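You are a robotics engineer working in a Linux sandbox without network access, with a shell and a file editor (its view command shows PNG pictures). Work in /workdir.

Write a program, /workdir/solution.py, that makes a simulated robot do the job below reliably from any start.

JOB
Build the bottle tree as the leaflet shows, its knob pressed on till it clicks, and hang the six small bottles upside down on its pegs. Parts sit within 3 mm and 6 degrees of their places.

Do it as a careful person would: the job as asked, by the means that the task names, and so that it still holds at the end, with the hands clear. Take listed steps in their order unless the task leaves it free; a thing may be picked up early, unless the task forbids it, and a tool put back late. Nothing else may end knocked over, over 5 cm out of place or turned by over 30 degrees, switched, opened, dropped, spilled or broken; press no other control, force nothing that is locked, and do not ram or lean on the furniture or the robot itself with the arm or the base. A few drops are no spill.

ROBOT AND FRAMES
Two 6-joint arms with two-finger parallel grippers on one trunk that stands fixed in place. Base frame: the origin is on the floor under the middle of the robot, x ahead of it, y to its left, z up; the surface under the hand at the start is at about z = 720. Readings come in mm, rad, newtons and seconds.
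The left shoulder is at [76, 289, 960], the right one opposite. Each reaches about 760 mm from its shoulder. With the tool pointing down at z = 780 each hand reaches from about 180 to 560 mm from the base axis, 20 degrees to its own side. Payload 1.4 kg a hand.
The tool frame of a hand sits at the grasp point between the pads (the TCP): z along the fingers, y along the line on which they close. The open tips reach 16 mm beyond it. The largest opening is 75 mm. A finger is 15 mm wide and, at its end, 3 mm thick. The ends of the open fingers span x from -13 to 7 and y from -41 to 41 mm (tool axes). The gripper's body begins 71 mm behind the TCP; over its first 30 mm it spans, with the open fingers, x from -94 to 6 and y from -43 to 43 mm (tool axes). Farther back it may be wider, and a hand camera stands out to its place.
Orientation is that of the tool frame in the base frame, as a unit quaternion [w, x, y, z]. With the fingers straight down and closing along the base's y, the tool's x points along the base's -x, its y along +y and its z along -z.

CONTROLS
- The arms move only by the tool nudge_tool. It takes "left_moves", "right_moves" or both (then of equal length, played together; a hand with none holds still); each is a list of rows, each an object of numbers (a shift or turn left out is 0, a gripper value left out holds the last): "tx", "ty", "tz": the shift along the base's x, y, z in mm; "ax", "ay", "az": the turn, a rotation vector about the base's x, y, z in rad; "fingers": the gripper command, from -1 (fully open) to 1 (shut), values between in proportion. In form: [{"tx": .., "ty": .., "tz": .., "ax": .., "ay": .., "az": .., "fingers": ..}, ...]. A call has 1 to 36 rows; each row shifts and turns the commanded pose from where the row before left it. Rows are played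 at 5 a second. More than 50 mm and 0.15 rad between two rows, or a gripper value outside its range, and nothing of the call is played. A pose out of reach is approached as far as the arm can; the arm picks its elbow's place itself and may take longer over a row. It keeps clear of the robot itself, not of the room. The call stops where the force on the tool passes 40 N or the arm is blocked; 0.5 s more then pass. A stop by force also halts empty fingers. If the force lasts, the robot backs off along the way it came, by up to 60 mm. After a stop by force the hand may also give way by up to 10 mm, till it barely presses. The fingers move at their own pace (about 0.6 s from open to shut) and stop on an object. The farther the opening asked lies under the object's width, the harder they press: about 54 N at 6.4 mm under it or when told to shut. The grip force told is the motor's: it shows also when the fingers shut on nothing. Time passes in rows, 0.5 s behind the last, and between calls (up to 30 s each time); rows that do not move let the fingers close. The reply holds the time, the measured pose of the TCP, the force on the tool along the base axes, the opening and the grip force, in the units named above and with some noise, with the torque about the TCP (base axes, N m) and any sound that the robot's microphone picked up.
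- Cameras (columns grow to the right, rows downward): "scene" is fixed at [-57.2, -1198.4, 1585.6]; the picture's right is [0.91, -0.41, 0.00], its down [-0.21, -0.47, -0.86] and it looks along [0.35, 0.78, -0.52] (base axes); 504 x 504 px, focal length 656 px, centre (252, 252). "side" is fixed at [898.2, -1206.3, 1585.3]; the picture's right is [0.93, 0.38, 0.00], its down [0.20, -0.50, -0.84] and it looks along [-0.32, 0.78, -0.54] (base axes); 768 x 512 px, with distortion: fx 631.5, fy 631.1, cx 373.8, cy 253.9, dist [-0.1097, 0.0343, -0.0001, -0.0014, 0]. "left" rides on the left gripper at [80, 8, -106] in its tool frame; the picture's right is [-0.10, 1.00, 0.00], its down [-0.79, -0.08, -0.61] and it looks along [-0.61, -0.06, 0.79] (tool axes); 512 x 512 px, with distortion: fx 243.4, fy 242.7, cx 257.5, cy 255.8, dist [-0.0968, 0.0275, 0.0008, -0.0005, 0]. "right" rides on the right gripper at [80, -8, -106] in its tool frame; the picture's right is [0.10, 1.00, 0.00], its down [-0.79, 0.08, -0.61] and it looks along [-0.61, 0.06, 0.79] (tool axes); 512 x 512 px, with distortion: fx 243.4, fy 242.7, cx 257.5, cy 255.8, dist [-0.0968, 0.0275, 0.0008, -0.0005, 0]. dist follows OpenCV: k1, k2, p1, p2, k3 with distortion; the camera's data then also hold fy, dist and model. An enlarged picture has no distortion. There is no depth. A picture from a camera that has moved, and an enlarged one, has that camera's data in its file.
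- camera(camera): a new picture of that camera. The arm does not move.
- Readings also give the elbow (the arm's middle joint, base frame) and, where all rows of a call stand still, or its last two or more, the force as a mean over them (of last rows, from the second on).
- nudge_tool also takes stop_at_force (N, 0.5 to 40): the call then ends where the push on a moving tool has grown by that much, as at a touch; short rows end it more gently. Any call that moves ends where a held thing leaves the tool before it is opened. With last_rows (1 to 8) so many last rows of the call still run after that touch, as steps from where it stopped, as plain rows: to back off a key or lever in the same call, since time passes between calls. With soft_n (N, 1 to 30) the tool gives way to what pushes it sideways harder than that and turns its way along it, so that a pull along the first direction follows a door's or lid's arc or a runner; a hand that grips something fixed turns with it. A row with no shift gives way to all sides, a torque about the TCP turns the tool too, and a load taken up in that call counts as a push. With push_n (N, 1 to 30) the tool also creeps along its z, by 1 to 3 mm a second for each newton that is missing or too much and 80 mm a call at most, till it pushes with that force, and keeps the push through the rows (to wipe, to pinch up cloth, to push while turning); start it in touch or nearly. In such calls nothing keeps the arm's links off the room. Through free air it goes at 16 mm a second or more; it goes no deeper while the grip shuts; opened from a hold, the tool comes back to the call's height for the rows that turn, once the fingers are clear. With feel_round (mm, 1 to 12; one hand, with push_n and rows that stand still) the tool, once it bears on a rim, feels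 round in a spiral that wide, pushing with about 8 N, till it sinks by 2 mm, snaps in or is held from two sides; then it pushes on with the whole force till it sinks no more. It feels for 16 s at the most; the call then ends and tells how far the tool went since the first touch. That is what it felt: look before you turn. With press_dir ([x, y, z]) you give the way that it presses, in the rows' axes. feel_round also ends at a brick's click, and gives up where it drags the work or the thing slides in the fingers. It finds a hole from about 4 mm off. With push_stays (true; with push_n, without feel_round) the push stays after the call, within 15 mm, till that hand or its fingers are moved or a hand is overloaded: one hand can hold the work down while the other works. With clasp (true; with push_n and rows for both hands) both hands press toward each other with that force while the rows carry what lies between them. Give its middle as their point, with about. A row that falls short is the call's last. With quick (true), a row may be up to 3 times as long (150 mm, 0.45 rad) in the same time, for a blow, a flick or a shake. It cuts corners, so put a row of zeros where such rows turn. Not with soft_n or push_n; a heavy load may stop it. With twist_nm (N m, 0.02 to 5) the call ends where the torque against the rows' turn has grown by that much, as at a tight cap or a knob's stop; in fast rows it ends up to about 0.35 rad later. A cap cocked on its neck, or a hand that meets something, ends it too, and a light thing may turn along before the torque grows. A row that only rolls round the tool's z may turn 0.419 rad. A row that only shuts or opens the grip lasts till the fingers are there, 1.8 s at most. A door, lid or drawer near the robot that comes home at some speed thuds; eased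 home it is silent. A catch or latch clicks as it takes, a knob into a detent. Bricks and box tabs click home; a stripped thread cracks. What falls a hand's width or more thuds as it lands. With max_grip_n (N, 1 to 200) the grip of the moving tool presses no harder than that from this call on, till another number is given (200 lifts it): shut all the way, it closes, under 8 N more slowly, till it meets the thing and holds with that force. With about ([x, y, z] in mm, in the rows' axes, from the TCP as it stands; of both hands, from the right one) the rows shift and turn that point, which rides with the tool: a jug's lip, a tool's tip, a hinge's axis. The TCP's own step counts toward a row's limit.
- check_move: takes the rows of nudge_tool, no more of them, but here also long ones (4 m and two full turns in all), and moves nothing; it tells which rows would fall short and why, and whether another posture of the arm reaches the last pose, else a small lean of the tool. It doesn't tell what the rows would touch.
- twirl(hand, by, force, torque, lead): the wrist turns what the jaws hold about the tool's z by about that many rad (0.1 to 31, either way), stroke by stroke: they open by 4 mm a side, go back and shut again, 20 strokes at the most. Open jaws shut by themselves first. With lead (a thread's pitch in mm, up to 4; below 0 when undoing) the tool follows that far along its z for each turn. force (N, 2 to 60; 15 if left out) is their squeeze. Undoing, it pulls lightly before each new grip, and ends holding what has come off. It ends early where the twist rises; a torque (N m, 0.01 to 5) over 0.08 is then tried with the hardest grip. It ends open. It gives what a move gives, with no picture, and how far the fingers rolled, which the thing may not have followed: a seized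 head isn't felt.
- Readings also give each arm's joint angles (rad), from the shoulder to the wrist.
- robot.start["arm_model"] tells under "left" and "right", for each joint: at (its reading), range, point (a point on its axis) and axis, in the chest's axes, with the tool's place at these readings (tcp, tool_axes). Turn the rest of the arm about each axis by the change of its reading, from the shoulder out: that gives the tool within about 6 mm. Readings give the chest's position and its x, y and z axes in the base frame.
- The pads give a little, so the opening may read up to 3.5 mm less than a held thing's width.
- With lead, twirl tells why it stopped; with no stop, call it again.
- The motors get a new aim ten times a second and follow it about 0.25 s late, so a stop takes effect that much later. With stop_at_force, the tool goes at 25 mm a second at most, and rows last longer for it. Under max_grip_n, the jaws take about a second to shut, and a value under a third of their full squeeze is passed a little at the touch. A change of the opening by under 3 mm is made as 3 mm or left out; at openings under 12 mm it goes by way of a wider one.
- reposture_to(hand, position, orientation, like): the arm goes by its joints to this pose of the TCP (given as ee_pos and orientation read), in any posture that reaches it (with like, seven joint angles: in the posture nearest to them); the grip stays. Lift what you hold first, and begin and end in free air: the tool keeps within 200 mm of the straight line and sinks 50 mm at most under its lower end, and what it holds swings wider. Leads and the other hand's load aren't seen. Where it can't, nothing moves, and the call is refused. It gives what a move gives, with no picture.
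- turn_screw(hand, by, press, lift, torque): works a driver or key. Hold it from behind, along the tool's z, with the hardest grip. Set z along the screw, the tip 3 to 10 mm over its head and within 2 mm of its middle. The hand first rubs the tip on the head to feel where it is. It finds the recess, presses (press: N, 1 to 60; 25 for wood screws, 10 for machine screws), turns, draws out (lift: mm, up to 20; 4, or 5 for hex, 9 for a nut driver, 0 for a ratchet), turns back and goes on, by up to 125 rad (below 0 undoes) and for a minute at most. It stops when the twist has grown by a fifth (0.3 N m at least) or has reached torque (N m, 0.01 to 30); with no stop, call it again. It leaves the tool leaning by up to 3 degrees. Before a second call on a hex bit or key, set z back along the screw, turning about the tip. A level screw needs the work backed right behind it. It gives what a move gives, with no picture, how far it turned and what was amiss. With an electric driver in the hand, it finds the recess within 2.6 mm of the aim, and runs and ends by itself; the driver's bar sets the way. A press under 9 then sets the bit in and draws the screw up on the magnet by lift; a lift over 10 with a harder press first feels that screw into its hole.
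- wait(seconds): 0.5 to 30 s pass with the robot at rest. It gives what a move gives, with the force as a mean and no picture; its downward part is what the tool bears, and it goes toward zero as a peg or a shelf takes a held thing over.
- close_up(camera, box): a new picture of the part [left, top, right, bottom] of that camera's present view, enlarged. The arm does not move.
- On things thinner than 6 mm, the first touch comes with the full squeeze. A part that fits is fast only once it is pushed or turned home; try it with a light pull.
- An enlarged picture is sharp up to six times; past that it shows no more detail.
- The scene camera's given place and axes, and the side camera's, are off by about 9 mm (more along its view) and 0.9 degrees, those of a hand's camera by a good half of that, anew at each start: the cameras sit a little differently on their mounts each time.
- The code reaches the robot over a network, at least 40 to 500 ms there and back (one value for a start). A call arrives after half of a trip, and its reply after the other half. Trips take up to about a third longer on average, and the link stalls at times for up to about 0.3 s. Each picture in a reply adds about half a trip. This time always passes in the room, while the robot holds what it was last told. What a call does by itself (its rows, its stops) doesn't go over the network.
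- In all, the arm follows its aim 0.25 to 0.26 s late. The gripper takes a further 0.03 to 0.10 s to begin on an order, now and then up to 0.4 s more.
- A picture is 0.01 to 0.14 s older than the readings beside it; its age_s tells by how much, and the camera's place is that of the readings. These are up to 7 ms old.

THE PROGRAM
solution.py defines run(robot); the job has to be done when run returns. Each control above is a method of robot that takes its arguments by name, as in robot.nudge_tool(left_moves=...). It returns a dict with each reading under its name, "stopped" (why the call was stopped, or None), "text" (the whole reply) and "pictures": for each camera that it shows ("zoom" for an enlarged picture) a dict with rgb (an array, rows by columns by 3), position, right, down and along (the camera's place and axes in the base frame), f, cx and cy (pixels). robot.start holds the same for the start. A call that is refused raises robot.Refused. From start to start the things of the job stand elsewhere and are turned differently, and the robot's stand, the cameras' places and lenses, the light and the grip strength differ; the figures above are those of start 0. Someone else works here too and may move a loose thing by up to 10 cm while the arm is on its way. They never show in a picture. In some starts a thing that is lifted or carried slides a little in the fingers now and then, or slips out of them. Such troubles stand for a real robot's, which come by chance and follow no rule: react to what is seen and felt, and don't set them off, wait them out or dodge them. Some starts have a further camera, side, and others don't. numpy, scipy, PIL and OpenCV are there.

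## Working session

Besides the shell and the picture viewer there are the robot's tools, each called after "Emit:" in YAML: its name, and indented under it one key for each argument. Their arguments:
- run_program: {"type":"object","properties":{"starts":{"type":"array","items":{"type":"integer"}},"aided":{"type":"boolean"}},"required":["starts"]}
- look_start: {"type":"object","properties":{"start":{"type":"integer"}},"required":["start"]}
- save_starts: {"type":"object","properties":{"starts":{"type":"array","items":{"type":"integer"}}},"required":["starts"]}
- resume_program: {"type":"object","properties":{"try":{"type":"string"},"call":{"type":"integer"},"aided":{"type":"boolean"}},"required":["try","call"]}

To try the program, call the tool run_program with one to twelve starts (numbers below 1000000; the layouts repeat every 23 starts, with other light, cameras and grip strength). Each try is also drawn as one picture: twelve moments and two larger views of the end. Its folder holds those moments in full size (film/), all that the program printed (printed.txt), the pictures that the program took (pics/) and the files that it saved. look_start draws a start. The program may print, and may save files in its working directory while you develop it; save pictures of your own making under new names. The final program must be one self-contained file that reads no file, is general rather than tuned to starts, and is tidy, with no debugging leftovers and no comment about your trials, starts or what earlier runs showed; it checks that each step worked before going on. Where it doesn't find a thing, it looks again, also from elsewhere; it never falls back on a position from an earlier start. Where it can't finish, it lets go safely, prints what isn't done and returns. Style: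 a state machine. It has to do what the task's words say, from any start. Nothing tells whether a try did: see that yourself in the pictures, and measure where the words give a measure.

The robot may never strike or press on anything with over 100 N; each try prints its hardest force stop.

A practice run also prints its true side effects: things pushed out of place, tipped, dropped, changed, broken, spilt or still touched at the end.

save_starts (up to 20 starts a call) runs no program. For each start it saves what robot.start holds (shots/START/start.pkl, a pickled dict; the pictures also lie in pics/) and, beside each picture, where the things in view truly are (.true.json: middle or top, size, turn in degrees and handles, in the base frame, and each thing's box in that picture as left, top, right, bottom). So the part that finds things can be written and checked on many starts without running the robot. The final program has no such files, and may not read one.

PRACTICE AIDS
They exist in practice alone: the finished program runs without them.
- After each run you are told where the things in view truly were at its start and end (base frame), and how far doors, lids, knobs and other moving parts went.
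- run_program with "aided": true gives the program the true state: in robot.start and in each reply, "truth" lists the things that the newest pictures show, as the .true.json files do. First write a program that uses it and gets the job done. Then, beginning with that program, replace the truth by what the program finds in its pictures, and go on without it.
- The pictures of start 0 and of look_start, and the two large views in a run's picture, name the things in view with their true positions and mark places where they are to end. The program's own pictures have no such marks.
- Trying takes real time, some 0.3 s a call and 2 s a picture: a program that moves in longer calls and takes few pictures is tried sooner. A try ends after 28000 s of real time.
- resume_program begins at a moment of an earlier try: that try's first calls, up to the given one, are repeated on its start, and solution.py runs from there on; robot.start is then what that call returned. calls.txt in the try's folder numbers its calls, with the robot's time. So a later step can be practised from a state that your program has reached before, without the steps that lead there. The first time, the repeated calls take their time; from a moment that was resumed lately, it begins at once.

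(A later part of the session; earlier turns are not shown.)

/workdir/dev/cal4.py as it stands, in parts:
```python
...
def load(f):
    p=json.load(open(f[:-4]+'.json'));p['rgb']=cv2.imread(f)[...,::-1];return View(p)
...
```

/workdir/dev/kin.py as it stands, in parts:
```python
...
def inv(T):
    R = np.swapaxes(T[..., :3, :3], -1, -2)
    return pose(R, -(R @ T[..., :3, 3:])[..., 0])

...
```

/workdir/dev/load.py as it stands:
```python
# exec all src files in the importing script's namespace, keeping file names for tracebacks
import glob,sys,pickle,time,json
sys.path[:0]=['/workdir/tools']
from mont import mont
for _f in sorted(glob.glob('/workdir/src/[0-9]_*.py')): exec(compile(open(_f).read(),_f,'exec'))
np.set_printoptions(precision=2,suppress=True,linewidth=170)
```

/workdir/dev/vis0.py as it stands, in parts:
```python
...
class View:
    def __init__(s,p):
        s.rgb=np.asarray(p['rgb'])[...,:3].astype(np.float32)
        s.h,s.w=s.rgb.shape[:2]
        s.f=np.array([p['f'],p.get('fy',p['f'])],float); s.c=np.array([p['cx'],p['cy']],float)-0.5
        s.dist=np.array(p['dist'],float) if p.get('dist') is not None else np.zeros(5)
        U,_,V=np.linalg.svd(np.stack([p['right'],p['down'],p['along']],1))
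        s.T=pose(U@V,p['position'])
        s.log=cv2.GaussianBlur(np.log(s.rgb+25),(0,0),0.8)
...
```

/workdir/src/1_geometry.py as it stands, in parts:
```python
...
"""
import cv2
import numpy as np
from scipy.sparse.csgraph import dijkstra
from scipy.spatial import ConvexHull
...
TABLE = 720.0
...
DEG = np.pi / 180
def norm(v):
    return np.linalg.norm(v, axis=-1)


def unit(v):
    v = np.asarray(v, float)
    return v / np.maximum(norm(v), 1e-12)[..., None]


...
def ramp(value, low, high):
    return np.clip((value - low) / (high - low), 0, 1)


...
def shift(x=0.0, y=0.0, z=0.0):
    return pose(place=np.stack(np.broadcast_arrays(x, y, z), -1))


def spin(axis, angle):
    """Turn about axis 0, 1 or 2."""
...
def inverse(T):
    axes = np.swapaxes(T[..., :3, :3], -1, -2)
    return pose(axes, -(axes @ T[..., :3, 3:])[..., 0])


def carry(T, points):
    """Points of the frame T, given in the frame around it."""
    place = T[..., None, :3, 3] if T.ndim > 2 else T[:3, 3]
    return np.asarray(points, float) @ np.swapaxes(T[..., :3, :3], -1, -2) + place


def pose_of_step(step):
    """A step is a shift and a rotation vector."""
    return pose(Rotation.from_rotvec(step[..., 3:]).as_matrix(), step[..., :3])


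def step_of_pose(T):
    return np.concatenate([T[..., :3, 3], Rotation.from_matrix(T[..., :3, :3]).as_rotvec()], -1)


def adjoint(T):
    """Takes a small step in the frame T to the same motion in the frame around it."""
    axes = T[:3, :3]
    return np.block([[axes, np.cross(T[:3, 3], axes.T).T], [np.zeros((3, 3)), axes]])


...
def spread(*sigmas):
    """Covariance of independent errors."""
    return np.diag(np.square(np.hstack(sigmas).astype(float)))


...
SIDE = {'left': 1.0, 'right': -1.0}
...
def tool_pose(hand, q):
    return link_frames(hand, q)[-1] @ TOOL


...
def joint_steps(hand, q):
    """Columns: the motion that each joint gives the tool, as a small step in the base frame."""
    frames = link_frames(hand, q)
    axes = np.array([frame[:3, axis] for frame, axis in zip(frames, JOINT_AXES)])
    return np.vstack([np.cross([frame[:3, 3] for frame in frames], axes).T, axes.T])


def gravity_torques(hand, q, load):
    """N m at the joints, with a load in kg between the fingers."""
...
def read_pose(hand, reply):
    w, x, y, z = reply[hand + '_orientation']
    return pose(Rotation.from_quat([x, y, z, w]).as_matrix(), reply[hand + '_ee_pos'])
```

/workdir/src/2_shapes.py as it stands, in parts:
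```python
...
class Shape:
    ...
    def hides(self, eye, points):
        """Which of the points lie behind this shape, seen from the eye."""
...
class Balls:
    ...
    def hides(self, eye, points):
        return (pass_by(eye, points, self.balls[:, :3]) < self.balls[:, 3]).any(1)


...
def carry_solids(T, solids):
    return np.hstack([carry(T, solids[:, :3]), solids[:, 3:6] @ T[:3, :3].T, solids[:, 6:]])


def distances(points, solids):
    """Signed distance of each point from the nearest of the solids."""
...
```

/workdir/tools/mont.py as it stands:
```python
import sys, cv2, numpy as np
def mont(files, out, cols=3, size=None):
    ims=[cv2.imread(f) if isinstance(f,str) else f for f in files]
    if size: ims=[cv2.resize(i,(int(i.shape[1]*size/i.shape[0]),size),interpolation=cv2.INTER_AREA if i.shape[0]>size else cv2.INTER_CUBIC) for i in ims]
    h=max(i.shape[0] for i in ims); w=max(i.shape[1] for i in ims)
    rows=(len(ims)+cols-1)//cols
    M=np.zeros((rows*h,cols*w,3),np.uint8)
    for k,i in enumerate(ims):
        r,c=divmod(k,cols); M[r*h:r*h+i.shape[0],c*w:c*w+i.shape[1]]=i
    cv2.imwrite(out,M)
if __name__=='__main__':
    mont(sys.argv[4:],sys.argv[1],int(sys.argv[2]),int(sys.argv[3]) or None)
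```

```bash
cd /workdir && cat > src/3_belief.py <<'E'
# --------------------------------------------------------------------------------------- belief

@dataclass(frozen=True)
class Posture:
    """An arm as read: joint angles, the way each joint last went, opening in mm and load in kg."""
    q: np.ndarray
    sense: np.ndarray
    opening: float
    load: float = 0.0


@dataclass(eq=False)
class Body:
    """A thing or a camera. Its pose is local to its parent: the room (None), a hand or a body."""
    shape: Shape
    local: np.ndarray
    parent: object
    slot: slice


JOINT_OFFSET = [0.04] * 6
JOINT_SAG = [1e-5, 0.003, 0.003, 0.005, 0.004, 0.004]
JOINT_LASH = [0.002, 0.0007, 0.0007, 0.0007, 0.0015, 0.0015]
JOINT_SLACK = np.array([0.0015, 0.0015, 0.0015, 0.002, 0.0025, 0.0025])


class Belief:
    """Kalman filter over the errors of the joints and the poses of all bodies.

    A joint's error is an offset, a sag under its torque, a backlash and a slack that is
    forgotten as the arm moves on. A body's error is a small step in its own frame.
    """

    def __init__(self, postures):
        self.cov = np.zeros((0, 0))
        self.bodies = []
        self.errors = {hand: np.zeros(24) for hand in SIDE}
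        self.slots = {hand: self.grow(spread(JOINT_OFFSET, JOINT_SAG, JOINT_LASH, JOINT_SLACK))
                      for hand in SIDE}
        self.postures = dict(postures)
        self.terms, self.joints, self.tools = {}, {}, {}
        self.visit(postures)

    def grow(self, cov):
        first = len(self.cov)
        self.cov = block_diag(self.cov, cov) if first else cov
        return slice(first, len(self.cov))

    def add(self, shape, local, cov, parent=None):
        self.bodies.append(Body(shape, local, parent, self.grow(cov)))
        return self.bodies[-1]

    def things(self, *shapes):
        return [body for body in self.bodies if body.shape and (not shapes or body.shape in shapes)]

    @staticmethod
    def error_terms(hand, posture):
        torques = gravity_torques(hand, posture.q, posture.load)
        return np.hstack([np.eye(6), np.diag(torques), np.diag(posture.sense), np.eye(6)])

    def visit(self, postures):
        """The arms now stand like this."""
        for hand, posture in postures.items():
            moved = np.abs(posture.q - self.postures[hand].q)
            self.forget_slack(hand, np.exp(-moved / 0.3 - moved.max() / 1.0))
            self.terms[hand] = self.error_terms(hand, posture)
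        self.postures = dict(postures)
        self.correct(np.zeros(len(self.cov)))

    def forget_slack(self, hand, kept, size=1.0):
        slack = np.arange(self.slots[hand].stop - 6, self.slots[hand].stop)
        self.errors[hand][18:] *= kept
        self.cov[slack] *= kept[:, None]
        self.cov[:, slack] *= kept
        self.cov[slack, slack] += (1 - kept ** 2) * (size * JOINT_SLACK) ** 2

    def correct(self, change):
        for hand in SIDE:
            self.errors[hand] += change[self.slots[hand]]
            self.joints[hand] = self.postures[hand].q + self.terms[hand] @ self.errors[hand]
            self.tools[hand] = tool_pose(hand, self.joints[hand])
        if self.bodies and change.any():
            steps = pose_of_step(np.array([change[body.slot] for body in self.bodies]))
            for body, step in zip(self.bodies, steps):
                body.local = body.local @ step

    def pose(self, node):
        if isinstance(node, Body):
            return self.pose(node.parent) @ node.local
        return self.tools[node] if node else HERE

    def motion(self, node):
        """How the errors move a node, as small steps in the base frame."""
        if isinstance(node, Body):
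            motion = self.motion(node.parent)
            motion[:, node.slot] = adjoint(self.pose(node))
            return motion
        motion = np.zeros((6, len(self.cov)))
        if node:
            motion[:, self.slots[node]] = joint_steps(node, self.joints[node]) @ self.terms[node]
        return motion

    def relation(self, frame, node):
        """The pose of a node in the frame of another, and how the errors change it."""
        T = self.pose(node)
        return inverse(self.pose(frame)) @ T, adjoint(inverse(T)) @ (self.motion(node) - self.motion(frame))

    def doubt(self, frame, node):
        effect = self.relation(frame, node)[1]
        return effect @ self.cov @ effect.T

    def fuse(self, frame, node, T, information, pull=np.zeros(6)):
        """Takes in a measure of node in frame, whose cost is a parabola in the step from T."""
        total = np.zeros(len(self.cov))
        for _ in range(3):
            now, effect = self.relation(frame, node)
            shared = self.cov @ effect.T
            gain = shared @ np.linalg.inv(np.eye(6) + information @ effect @ shared)
            change = gain @ (pull - information @ (step_of_pose(inverse(T) @ now) - effect @ total))
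            self.correct(change - total)
            total = change
        self.cov -= gain @ information @ shared.T
        self.cov = (self.cov + self.cov.T) / 2

    def loosen(self, body, cov):
        self.cov[body.slot, body.slot] += cov

    def attach(self, body, parent):
        """The body stays where it is and moves with a new parent from now on."""
        body.local, effect = self.relation(parent, body)
        body.parent = parent
        self.cov[body.slot] = effect @ self.cov
        self.cov[:, body.slot] = self.cov @ effect.T

    def put(self, body, parent, local, cov):
        """Forgets where the body was."""
        body.parent, body.local = parent, local
        self.cov[body.slot] = self.cov[:, body.slot] = 0
        self.loosen(body, cov)

    def rides_on(self, body, node):
        return body is node or body.parent == node or (isinstance(body.parent, Body)
                                                       and self.rides_on(body.parent, node))
E
python - <<'E'
s=open('/workdir/src/3_belief.py').read()
s=s.replace("""        self.cov[body.slot] = self.cov[:, body.slot] = 0
""","""        self.cov[body.slot] = 0
        self.cov[:, body.slot] = 0
""")
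open('/workdir/src/3_belief.py','w').write(s)
s=open('/workdir/src/1_geometry.py').read()
s=s.replace("import cv2\nimport numpy as np\n","from dataclasses import dataclass, replace\n\nimport cv2\nimport numpy as np\nfrom scipy.linalg import block_diag\n")
open('/workdir/src/1_geometry.py','w').write(s)
E
cat > src/4_vision.py <<'E'
# --------------------------------------------------------------------------------------- vision

def picture_pose(picture):
    axes = np.column_stack([picture['right'], picture['down'], picture['along']])
    return pose(Rotation.from_matrix(axes).as_matrix(), picture['position'])


def sample(image, pixels):
    pixels = pixels.astype(np.float32)
    return cv2.remap(image, pixels[..., 0], pixels[..., 1], cv2.INTER_LINEAR,
                     borderMode=cv2.BORDER_REPLICATE)


class View:
    """One picture, with its colours taken relative to the grey of the table."""

    def __init__(self, camera, picture, postures, grey=None):
        self.camera, self.postures = camera, postures
        self.focal = np.array([picture['f'], picture.get('fy', picture['f'])], float)
        self.centre = np.array([picture['cx'], picture['cy']], float) - 0.5
        self.lens = np.zeros(5) if picture.get('dist') is None else np.array(picture['dist'], float)
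        self.rgb = np.asarray(picture['rgb'])[..., :3]
        self.size = np.array(self.rgb.shape[1::-1])
        self.grey = self.table_grey(picture_pose(picture)) if grey is None else grey
        self.cache = {}

    def table_grey(self, T):
        table = np.mgrid[320:700:8, -450:450:8, TABLE:TABLE + 1].reshape(3, -1).T
        table = carry(inverse(T), table)
        colours = sample(self.rgb, self.pixels(table[self.shows(table)])[None])[0].astype(float)
        colours = colours[colours.min(1) > 0.7 * colours.max(1)]
        return np.median(colours[colours.sum(1) > 0.6 * np.percentile(colours.sum(1), 80)], 0)

    def pixels(self, points):
        depth = np.maximum(points[..., 2], 1e-3)
        x, y = points[..., 0] / depth, points[..., 1] / depth
        k1, k2, p1, p2, k3 = self.lens
        r = x * x + y * y
        scale = 1 + r * (k1 + r * (k2 + r * k3)) + 2 * p1 * y + 2 * p2 * x
        return np.stack([x * scale + p2 * r, y * scale + p1 * r], -1) * self.focal + self.centre

    def rays(self, pixels):
        flat = cv2.undistortPoints(((pixels - self.centre) / self.focal)[:, None], np.eye(3), self.lens)
        return np.c_[flat[:, 0], np.ones(len(flat))]

    def shows(self, points):
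        pixels = self.pixels(points)
        return ((points[..., 2] > 20) & (norm(points[..., :2]) < 1.9 * points[..., 2])
                & ((pixels > 3) & (pixels < self.size - 4)).all(-1))

    def layers(self, colour):
        """The smoothed picture, with a fourth layer that tells how much a pixel has that colour."""
        if colour not in self.cache:
            image = cv2.GaussianBlur(self.rgb / self.grey.astype(np.float32), (0, 0), 0.7)
            red, green, blue = cv2.split(image)
            total = red + green + blue + 0.2
            redness = (red - np.maximum(green, blue)) / total
            if colour == 'red':
                share = ramp(redness, 0.12, 0.32)
            elif colour == 'green':
                share = ramp((green - np.maximum(red, blue)) / total, 0.01, 0.09)
            elif colour == 'brown':
                share = ramp((red - blue) / total, 0.04, 0.12) * ramp(redness, 0.28, 0.18)
            elif colour == 'white':
                share = ramp(np.minimum(green, blue), 0.7, 1.4)
            else:
                share = ramp(total, 2.6, 1.2)
            self.cache[colour] = np.dstack([image, share]).astype(np.float32)
        return self.cache[colour]

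    def directions(self, colour, blur):
        """At a coarse scale: the way edges run, and the way the colour grows."""
        if (colour, blur) not in self.cache:
            image = cv2.GaussianBlur(self.layers(colour), (0, 0), blur)
            dx, dy = [cv2.Sobel(image, cv2.CV_32F, *order, scale=blur / 8) for order in ((1, 0), (0, 1))]
            xx, yy, xy = [np.einsum('ijk,ijk->ij', a[..., :3], b[..., :3]) for a, b in ((dx, dx), (dy, dy), (dx, dy))]
            weight = 1 / (xx + yy + 0.03 ** 2)
            self.cache[colour, blur] = np.dstack([(xx - yy) * weight, 2 * xy * weight,
                                                  2.5 * dx[..., 3], 2.5 * dy[..., 3]])
        return self.cache[colour, blur]


def hidden(points, blockers):
    """Which points, given in the camera's frame, lie behind one of the (shape, pose) pairs."""
    result = np.zeros(len(points), bool)
    for shape, T in blockers:
        back = inverse(T)
        result |= shape.hides(back[:3, 3], carry(back, points))
    return result


class Outline:
    """The visible lines of a shape that stands at T in the camera's frame, as points in the picture."""

    def __init__(self, view, shape, T, blockers):
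        self.view, self.shape = view, shape
        eye, focal = inverse(T)[:3, 3], view.focal[0]
        spacing = np.clip(focal * shape.radius / norm(shape.middle - eye) / 18, 1.2, 3.5)
        points, tangents, normals, rim = shape.outline(eye, spacing / focal)
        keep = view.shows(carry(T, points))
        keep[keep] = ~shape.hides(eye, (points + 0.3 * normals)[keep])
        self.possible = keep.sum()
        points, tangents, normals, rim = points[keep], tangents[keep], normals[keep], rim[keep]
        seen = carry(T, points)
        out = unit(np.cross(tangents, points - eye))
        out = (out * np.where((out * normals).sum(1) < 0, -1, 1)[:, None]) @ T[:3, :3].T
        margin = out * (3 * seen[:, 2:] / focal + 0.5)
        keep = ~hidden(np.vstack([seen + margin, seen - margin]), blockers).reshape(2, -1).any(0)
        alike = [(other, place) for other, place in blockers if getattr(other, 'colour', '') == shape.colour]
        self.plain = (rim & ~hidden(3 * (seen + 0.6 * margin), alike + [(shape, T)]))[keep]
        points, tangents, seen, out = points[keep], tangents[keep], seen[keep], out[keep]
        self.count = len(points)
        self.pixels = view.pixels(seen)
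        self.scale = focal / norm(seen)
        rates = np.stack([view.pixels(seen + 0.01 * axis) - self.pixels for axis in np.eye(3)], -1) / 0.01
        self.along = unit((rates @ (tangents @ T[:3, :3].T)[..., None])[..., 0])
        self.out = self.along[:, ::-1] * (1, -1)
        self.out *= np.sign(np.einsum('ij,ijk,ik->i', self.out, rates, out))[:, None]
        rates = rates @ T[:3, :3]
        self.rates = np.concatenate([rates, np.cross(points[:, None], rates)], -1)
        self.outward_rates = np.einsum('ij,ijk->ik', self.out, self.rates)

    def doubt(self, cov):
        """How far off the lines may be, in pixels."""
        return np.sqrt(((self.outward_rates @ cov) * self.outward_rates).sum(1).mean())

    def scores(self, steps, blur):
        """How well the lines would lie on edges after each of the steps."""
        some = slice(None, None, max(self.count // 110, 1))
        (x, y), plain = self.out[some].T, self.plain[some]
        wanted = np.stack([x * x - y * y, 2 * x * y, -x * plain, -y * plain], 1)
        pixels = self.pixels[some] + (self.rates[some] @ steps.T).transpose(2, 0, 1)
        found = sample(self.view.directions(self.shape.colour, blur), pixels)
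        return found.reshape(len(steps), -1) @ wanted.ravel() / len(wanted)

    def edges(self, reach):
        """For each point: how far outward the best edge lies, its contrast, and the colour inside."""
        offsets = np.arange(-reach - 1, reach + 1.1, 0.5)
        lines = self.pixels[:, None] + offsets[:, None] * self.out[:, None]
        layers = self.view.layers(self.shape.colour)
        before, at, after = [sample(layers, lines + side * self.along[:, None]) for side in (-1.5, 0, 1.5)]
        profile = (before + at + after) / 3
        slope = profile[:, 2:] - profile[:, :-2]
        steep = norm(slope[..., :3])
        crossing = norm((after - before)[:, 2:-2, :3]) / 3
        contrast = (steep[:, 1:-1] - crossing).clip(0) / (0.4 + norm(profile[:, 2:-2, :3]))
        peak = (steep[:, 1:-1] > steep[:, :-2]) & (steep[:, 1:-1] >= steep[:, 2:])
        favour = 1 + np.clip(-6 * slope[:, 1:-1, 3], -0.7, 1.0) * self.plain[:, None]
        merit = peak * np.sqrt(contrast) * favour * np.exp(-(offsets[2:-2] / reach) ** 2)
        rows, best = np.arange(self.count), merit.argmax(1)
        a, b, c = [steep[rows, best + k] for k in range(3)]
        offset = offsets[best + 2] + 0.25 * (a - c) / np.minimum(a - 2 * b + c, -1e-9) * peak[rows, best]
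        return offset, contrast[rows, best] * peak[rows, best], profile[:, 1, 3]


@dataclass
class Match:
    """A shape fitted to one picture: its pose, the cost around it, and how well it fits."""
    T: np.ndarray
    information: np.ndarray
    pull: np.ndarray
    quality: float
    colour: float
    weight: float
    surprise: float


FEWEST_POINTS = 14
DRAWS = np.random.default_rng(0).standard_normal((1500, 6))


def search_widely(view, shape, T, cov, blockers):
    """A step from T that puts the outline near its edges, by rounds of ever closer trials."""
    values, vectors = np.linalg.eigh(cov)
    root = vectors * np.sqrt(values.clip(0))
    draws, width = np.zeros((1, 6)), 1.3
    outline = Outline(view, shape, T, blockers)
    while outline.count >= FEWEST_POINTS and width * outline.doubt(cov) > 1.3:
        blur = min(0.3 * width * outline.doubt(cov), 0.12 * shape.radius * outline.scale.mean())
        best = draws[0]
        draws = np.vstack([draws, np.resize(draws, DRAWS.shape) + width * DRAWS])
        scores = outline.scores((draws - best) @ root.T, 2 ** int(np.clip(np.log2(blur) + 0.5, 0, 3)))
        draws = draws[np.argsort(0.004 * (draws ** 2).sum(1) - scores)[:12]]
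        outline = Outline(view, shape, T @ pose_of_step(root @ draws[0]), blockers)
        width *= 0.45
    return root @ draws[0]


def match(view, shape, T, cov, blockers):
    """Fits a shape expected at T, give or take cov; None if too little of it is in view."""
    step = np.r_[search_widely(view, shape, T, cov, blockers), 0]
    prior = block_diag(cov, 0.3 ** 2)
    for reach in (5, 3, 2.5):
        start, fitted = step, T @ pose_of_step(step[:6])
        outline = Outline(view, shape, fitted, blockers)
        if outline.count < FEWEST_POINTS:
            return None
        offset, contrast, colour = outline.edges(reach)
        rates = np.c_[outline.outward_rates, outline.plain]
        offset = offset - rates[:, 6] * start[6]
        noise = np.hypot(0.45, 0.12 * outline.scale)
        trust = ramp(contrast, 0.012, 0.07) / noise ** 2 * min(1, 60 / outline.count)
        for _ in range(4):
            miss = offset - rates @ (step - start)
            weights = trust / (1 + (miss / (0.8 * reach * noise)) ** 2) ** 2
            information, pull = (rates.T * weights) @ rates, rates.T @ (weights * offset)
            force = np.linalg.solve(np.eye(7) + information @ prior, pull + information @ start)
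            step = prior @ force
    good = ramp(contrast, 0.012, 0.03) * ramp(np.abs(offset - rates @ (step - start)) / noise, 3.0, 1.5)
    share = np.where(outline.plain, 1.0, 0.25)
    to_middle = adjoint(pose(fitted[:3, :3].T, shape.middle))
    depth = norm(carry(fitted, shape.middle))
    across = np.hypot(0.12, 0.2 * depth / view.focal[0])
    model = block_diag(to_middle @ spread(across, across, 0.003 * depth, [0.003] * 3) @ to_middle.T, prior[6, 6])
    soften = np.linalg.inv(np.eye(7) + information @ model)
    return Match(fitted, (soften @ information)[:6, :6], (soften @ (pull + information[:, 6] * start[6]))[:6],
                 good @ share / share.sum(), colour @ outline.plain / max(outline.plain.sum(), 1),
                 share.sum(), float(force[:6] @ step[:6]))


GRID = 4.0
GRID_X, GRID_Y = np.arange(170, 900, GRID), np.arange(-760, 760, GRID)


def scan(evidence, shape, rest):
    """Likely poses on the table of a shape that rests so, best first.

    evidence: for each view its pose and a mask of the pixels that nothing known accounts for.
    """
    solids = carry_solids(rest, shape.solids)
    reach = int((shape.radius + norm(carry(rest, shape.middle)[:2]) + 20) / GRID)
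    around = np.mgrid[-reach:reach + 1, -reach:reach + 1].transpose(1, 2, 0) * GRID
    upright = abs(rest[2, 2]) > 0.99
    yaws = np.arange(0, (shape.period if upright else 2 * np.pi) or 0.01, 12 * DEG)
    top = (solids[:, 2] + np.abs(solids[:, 5]) * solids[:, 8]
           + norm(solids[:, 3:5]) * (solids[:, 6] + solids[:, 7])).max()
    levels = int(np.clip(top / 14, 2, 7))
    sums = np.zeros((len(yaws), 2, len(GRID_X), len(GRID_Y), 2), np.float32)
    sizes = np.zeros((len(yaws), 2))
    for height in (np.arange(levels) + 0.5) * top / levels:
        plane = np.stack(np.broadcast_arrays(GRID_X[:, None], GRID_Y, TABLE + height), -1)
        votes = np.zeros(plane.shape[:2] + (2,), np.float32)
        for view, T, free in evidence:
            seen = carry(inverse(T), plane).astype(np.float32)
            layers = np.dstack([view.layers(shape.colour)[..., 3] * free, free])
            votes += sample(layers, view.pixels(seen)) * view.shows(seen)[..., None]
        cut = np.dstack([around, np.full(around.shape[:2], height)])
        for k, yaw in enumerate(yaws):
            gap = distances(carry(spin(2, -yaw), cut), solids)
            for side, kernel in enumerate([gap < 0, (gap > 7) & (gap < 18)]):
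                sums[k, side] += cv2.filter2D(votes, -1, kernel.astype(np.float32), borderType=cv2.BORDER_CONSTANT)
                sizes[k, side] += kernel.sum()
    seen = sums[..., 1] / sizes[..., None, None]
    shares = sums[..., 0] / (sums[..., 1] + 1)
    scores = (shares[:, 0] - shares[:, 1]) * seen.min(1) / (seen.min(1) + 0.6)
    best = scores.max(0).astype(np.float32)
    peaks = np.argwhere((best == cv2.dilate(best, np.ones((7, 7)))) & (best > 0.04))
    return [(best[i, j], shift(GRID_X[i], GRID_Y[j], TABLE) @ spin(2, yaws[scores[:, i, j].argmax()]) @ rest)
            for i, j in sorted(peaks, key=lambda peak: -best[tuple(peak)])]
E
cat > dev/finger.py <<'E'
from load import *
from scipy.optimize import least_squares
V=[]
for s in range(46,58):
    L=pickle.load(open(f'/workdir/runs/009_start{s}/log.pkl','rb'))
    for h in SIDE:
        vs=[View(h,l[1],None) for l in L[1:] if l[0]==h]
        l=[l for l in L[1:] if l[0]==h][0]
        V.append([h,vs,inverse(read_pose(h,l[2]))@picture_pose(l[1]),np.zeros(6)])
back=np.array(FINGER_BACK,float);heel=np.array(FINGER_HEEL,float)
def lines(back,heel,side,n=8):
    out=[]
    for P in(back,heel):
        for a,b in zip(P,P[1:]):
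            t=((np.arange(n)+.5)/n)[:,None];out.append((a+t*(b-a),np.tile(b-a,(n,1))))
    P=np.vstack([o[0] for o in out]);T=np.vstack([o[1] for o in out])
    return (P+[0,37.45,0])*[1,side,1],T*[1,side,1]
def tips(v,T):
    pass
def unpack(x):
    b=back.copy();h=heel.copy();b[:,1]=x[:5];b[1:4,2]=x[5:8];h[:,0]=x[8:13];h[1,2]=x[13];b[0,0]=h[0,0]
    return b,h
x=np.r_[back[:,1],back[1:4,2],heel[:,0],heel[1,2]]
def model(x,v,M,d):
    b,h=unpack(x);P=[];Tn=[]
    for side in(-1,1):
        p,t=lines(b,h,side);P.append(p);Tn.append(t)
        P.append(np.array([[b[0,0],side*(37.45+b[0,1]*k),16] for k in(.4,.5,.6)]));Tn.append(np.tile([0,1.,0],(3,1)))
    P=np.vstack(P);Tn=np.vstack(Tn);C=inverse(M@pose_of_step(d));u=v.pixels(carry(C,P));t=unit(v.pixels(carry(C,P+.01*Tn))-u)
    return u,t[:,::-1]*[1,-1]
def find(v,u,n,W):
    s=np.arange(-W,W+.1,.25);im=v.layers('black')[...,:3].sum(2);pr=sample(im,u[:,None]+s[:,None]*n[:,None]);g=np.abs(pr[:,4:]-pr[:,:-4])
    j=(g*np.exp(-(s[2:-2]/W)**2)).argmax(1);return s[j+2],g[np.arange(len(u)),j]
# coarse: shift per picture
for e in V:
    best=(-1,)
    for d in DRAWS[:1200]*[3.5,3.5,3.5,.008,.008,.008]:
        u,n=model(x,e[1][0],e[2],d);sc=0
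        for v in e[1]:
            f=sample(v.directions('black',2),u[None])[0];sc+=(f[:,0]*(n[:,0]**2-n[:,1]**2)+2*f[:,1]*n[:,0]*n[:,1]).mean()
        if sc>best[0]: best=(sc,d)
    e[3]=best[1]
SIG=np.array([3,3,4,.007,.007,.007])
for W in(8,6,4,3,3):
    obs=[]
    for h,vs,M,d in V:
        u,n=model(x,vs[0],M,d);obs.append([(u+s[:,None]*n,n,np.minimum(g/.3,1)) for s,g in[find(v,u,n,W) for v in vs]])
    def res(y):
        r=[(y[:14]-x)*.1]
        for (h,vs,M,d),o,dd in zip(V,obs,y[14:].reshape(-1,6)):
            u,_=model(y[:14],vs[0],M,dd*SIG);r+=[((u-t)*n).sum(1)*w for t,n,w in o]+[dd*.5]
        return np.concatenate(r)
    y0=np.r_[x,np.concatenate([e[3]/SIG for e in V])];m=(len(res(y0))-14)//24
    S=np.zeros((14+24*m,len(y0)));S[:,:14]=1
    for k in range(24): S[14+k*m:14+(k+1)*m,14+6*k:20+6*k]=1
    o=least_squares(res,y0,jac_sparsity=S,loss='soft_l1',f_scale=.7,max_nfev=15)
    x=o.x[:14]
    for e,d in zip(V,o.x[14:].reshape(-1,6)): e[3]=d*SIG
    print(W,np.median(abs(o.fun)).round(2),x)
D=np.array([e[3] for e in V])*[1,1,1,1e3,1e3,1e3];print(unpack(x),D.mean(0),D.std(0))
ims=[]
for h,vs,M,d in V[14:18]:
    im=cv2.resize(vs[0].rgb[190:400,40:480,::-1],None,fx=2,fy=2,interpolation=cv2.INTER_CUBIC)
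    for p in model(x,vs[0],M,d)[0]-[40,190]: cv2.circle(im,tuple(int(k) for k in((p+.5)*2-.5)*16),20,(0,255,255),-1,cv2.LINE_AA,4)
    ims.append(im)
mont(ims,'/workdir/tmp/m1.png',2)
E
cd dev && time python finger.py
```

```text
8 0.24 [  2.74   6.36  12.79  19.09  22.89 -13.38 -29.42 -45.38   5.01  -5.36 -27.2  -38.46 -49.14  17.01]
6 0.22 [  2.66   5.99  12.56  20.43  22.2  -14.27 -30.31 -49.72   4.62  -7.07 -27.29 -39.84 -50.84  16.6 ]
4 0.22 [  2.63   6.33  -5.33  20.85  22.06 -14.29  16.37 -50.08   5.27  -6.76 -26.95 -39.84 -51.3   16.41]
3 0.23 [  2.65   4.88  -5.42  20.29  21.08 -10.74  14.3  -51.78   4.04  -8.05 -27.84 -40.65 -52.02  16.14]
3 0.25 [  2.65   3.85  -5.28  20.03  20.64  -7.49  13.39 -53.05   3.36  -8.73 -28.36 -41.08 -52.29  16.01]
(array([[  3.36,   2.65,  16.  ],
       [  7.  ,   3.85,  -7.49],
       [  7.  ,  -5.28,  13.39],
       [  7.  ,  20.03, -53.05],
       [  7.  ,  20.64, -57.  ]]), array([[  3.36,   0.  ,  16.  ],
       [ -8.73,   0.  ,  16.01],
       [-28.36,   0.  , -10.  ],
       [-41.08,   0.  , -30.  ],
       [-52.29,   0.  , -45.  ]])) [ 0.51  3.24  1.17  9.77 -0.97  0.44] [ 2.35  2.37  6.01  6.33 10.74  3.46]
real	0m27.453s
user	0m26.380s
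sys	0m0.601s
```

View /workdir/tmp/m1.png

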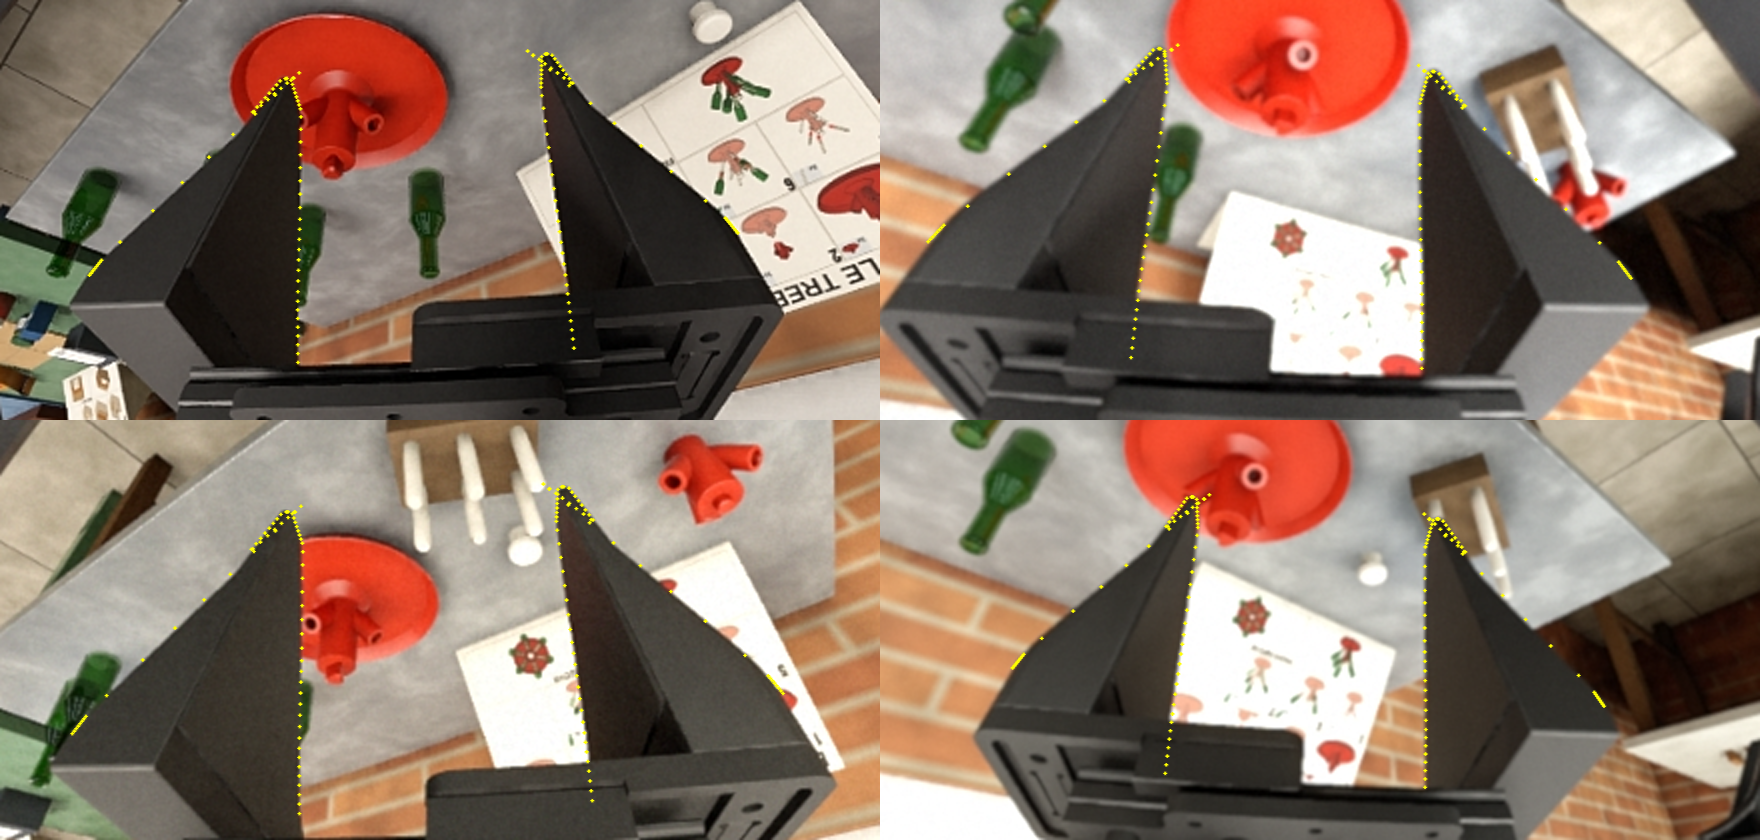

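```bash
cd /workdir/dev && python - <<'E'
s=open('finger.py').read()
s=s.replace("back=np.array(FINGER_BACK,float);heel=np.array(FINGER_HEEL,float)","back=np.array([(3,2.5,16),(3,3.5,4),(3,5.5,-10),(3,10,-25),(3,16,-40),(3,22,-52),(3,24,-60)],float);heel=np.array([(3,0,16),(-8,0,16),(-18,0,3),(-28,0,-10),(-40,0,-28)],float)")
s=s.replace("b[:,1]=x[:5];b[1:4,2]=x[5:8];h[:,0]=x[8:13];h[1,2]=x[13];b[0,0]=h[0,0]","b[:,1]=x[:7];h[:,0]=x[8:13];b[:,0]=x[8]+(x[7]-x[8])*(16-b[:,2])/76;h[1,2]=x[13]")
s=s.replace("x=np.r_[back[:,1],back[1:4,2],heel[:,0],heel[1,2]]","x=np.r_[back[:,1],3,heel[:,0],heel[1,2]]")
s=s.replace("for W in(8,6,4,3,3)","for W in(10,8,6,4,3,3,3)").replace("n=8","n=5").replace("max_nfev=15","max_nfev=25,x_scale='jac'")
open('finger.py','w').write(s)
E
time python finger.py
```

```text
10 0.3 [  2.2    3.99   5.56   9.93  15.23  19.    19.06  10.41   4.98  -5.58 -18.44 -27.13 -38.24  17.09]
8 0.24 [  2.55   4.19   5.59  10.01  15.26  19.24  19.74  10.72   5.17  -5.55 -17.97 -26.29 -37.74  16.75]
6 0.24 [  2.59   4.19   5.62  10.02  15.27  19.29  19.81  10.86   5.34  -5.52 -17.57 -25.96 -37.41  16.51]
4 0.23 [  2.6    4.19   5.61  10.02  15.27  19.3   19.82  10.96   5.45  -5.42 -17.44 -25.84 -37.23  16.42]
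3 0.23 [  2.63   4.21   5.63  10.08  15.33  19.37  19.88  10.93   5.49  -5.4  -17.29 -25.8  -37.09  16.4 ]
3 0.24 [  2.62   4.2    5.62  10.06  15.31  19.33  19.85  10.97   5.51  -5.38 -17.32 -25.78 -37.1   16.36]
3 0.23 [  2.64   4.22   5.64  10.09  15.35  19.38  19.91  10.94   5.51  -5.37 -17.22 -25.74 -37.01  16.31]
(array([[  5.51,   2.64,  16.  ],
       [  6.37,   4.22,   4.  ],
       [  7.37,   5.64, -10.  ],
       [  8.44,  10.09, -25.  ],
       [  9.51,  15.35, -40.  ],
       [ 10.37,  19.38, -52.  ],
       [ 10.94,  19.91, -60.  ]]), array([[  5.51,   0.  ,  16.  ],
       [ -5.37,   0.  ,  16.31],
       [-17.22,   0.  ,   3.  ],
       [-25.74,   0.  , -10.  ],
       [-37.01,   0.  , -28.  ]])) [ 0.45  0.03 -0.2  -0.63 -0.56  0.01] [2.07 2.3  6.06 6.83 6.07 3.36]
real	0m47.134s
user	0m44.603s
sys	0m0.523s
```

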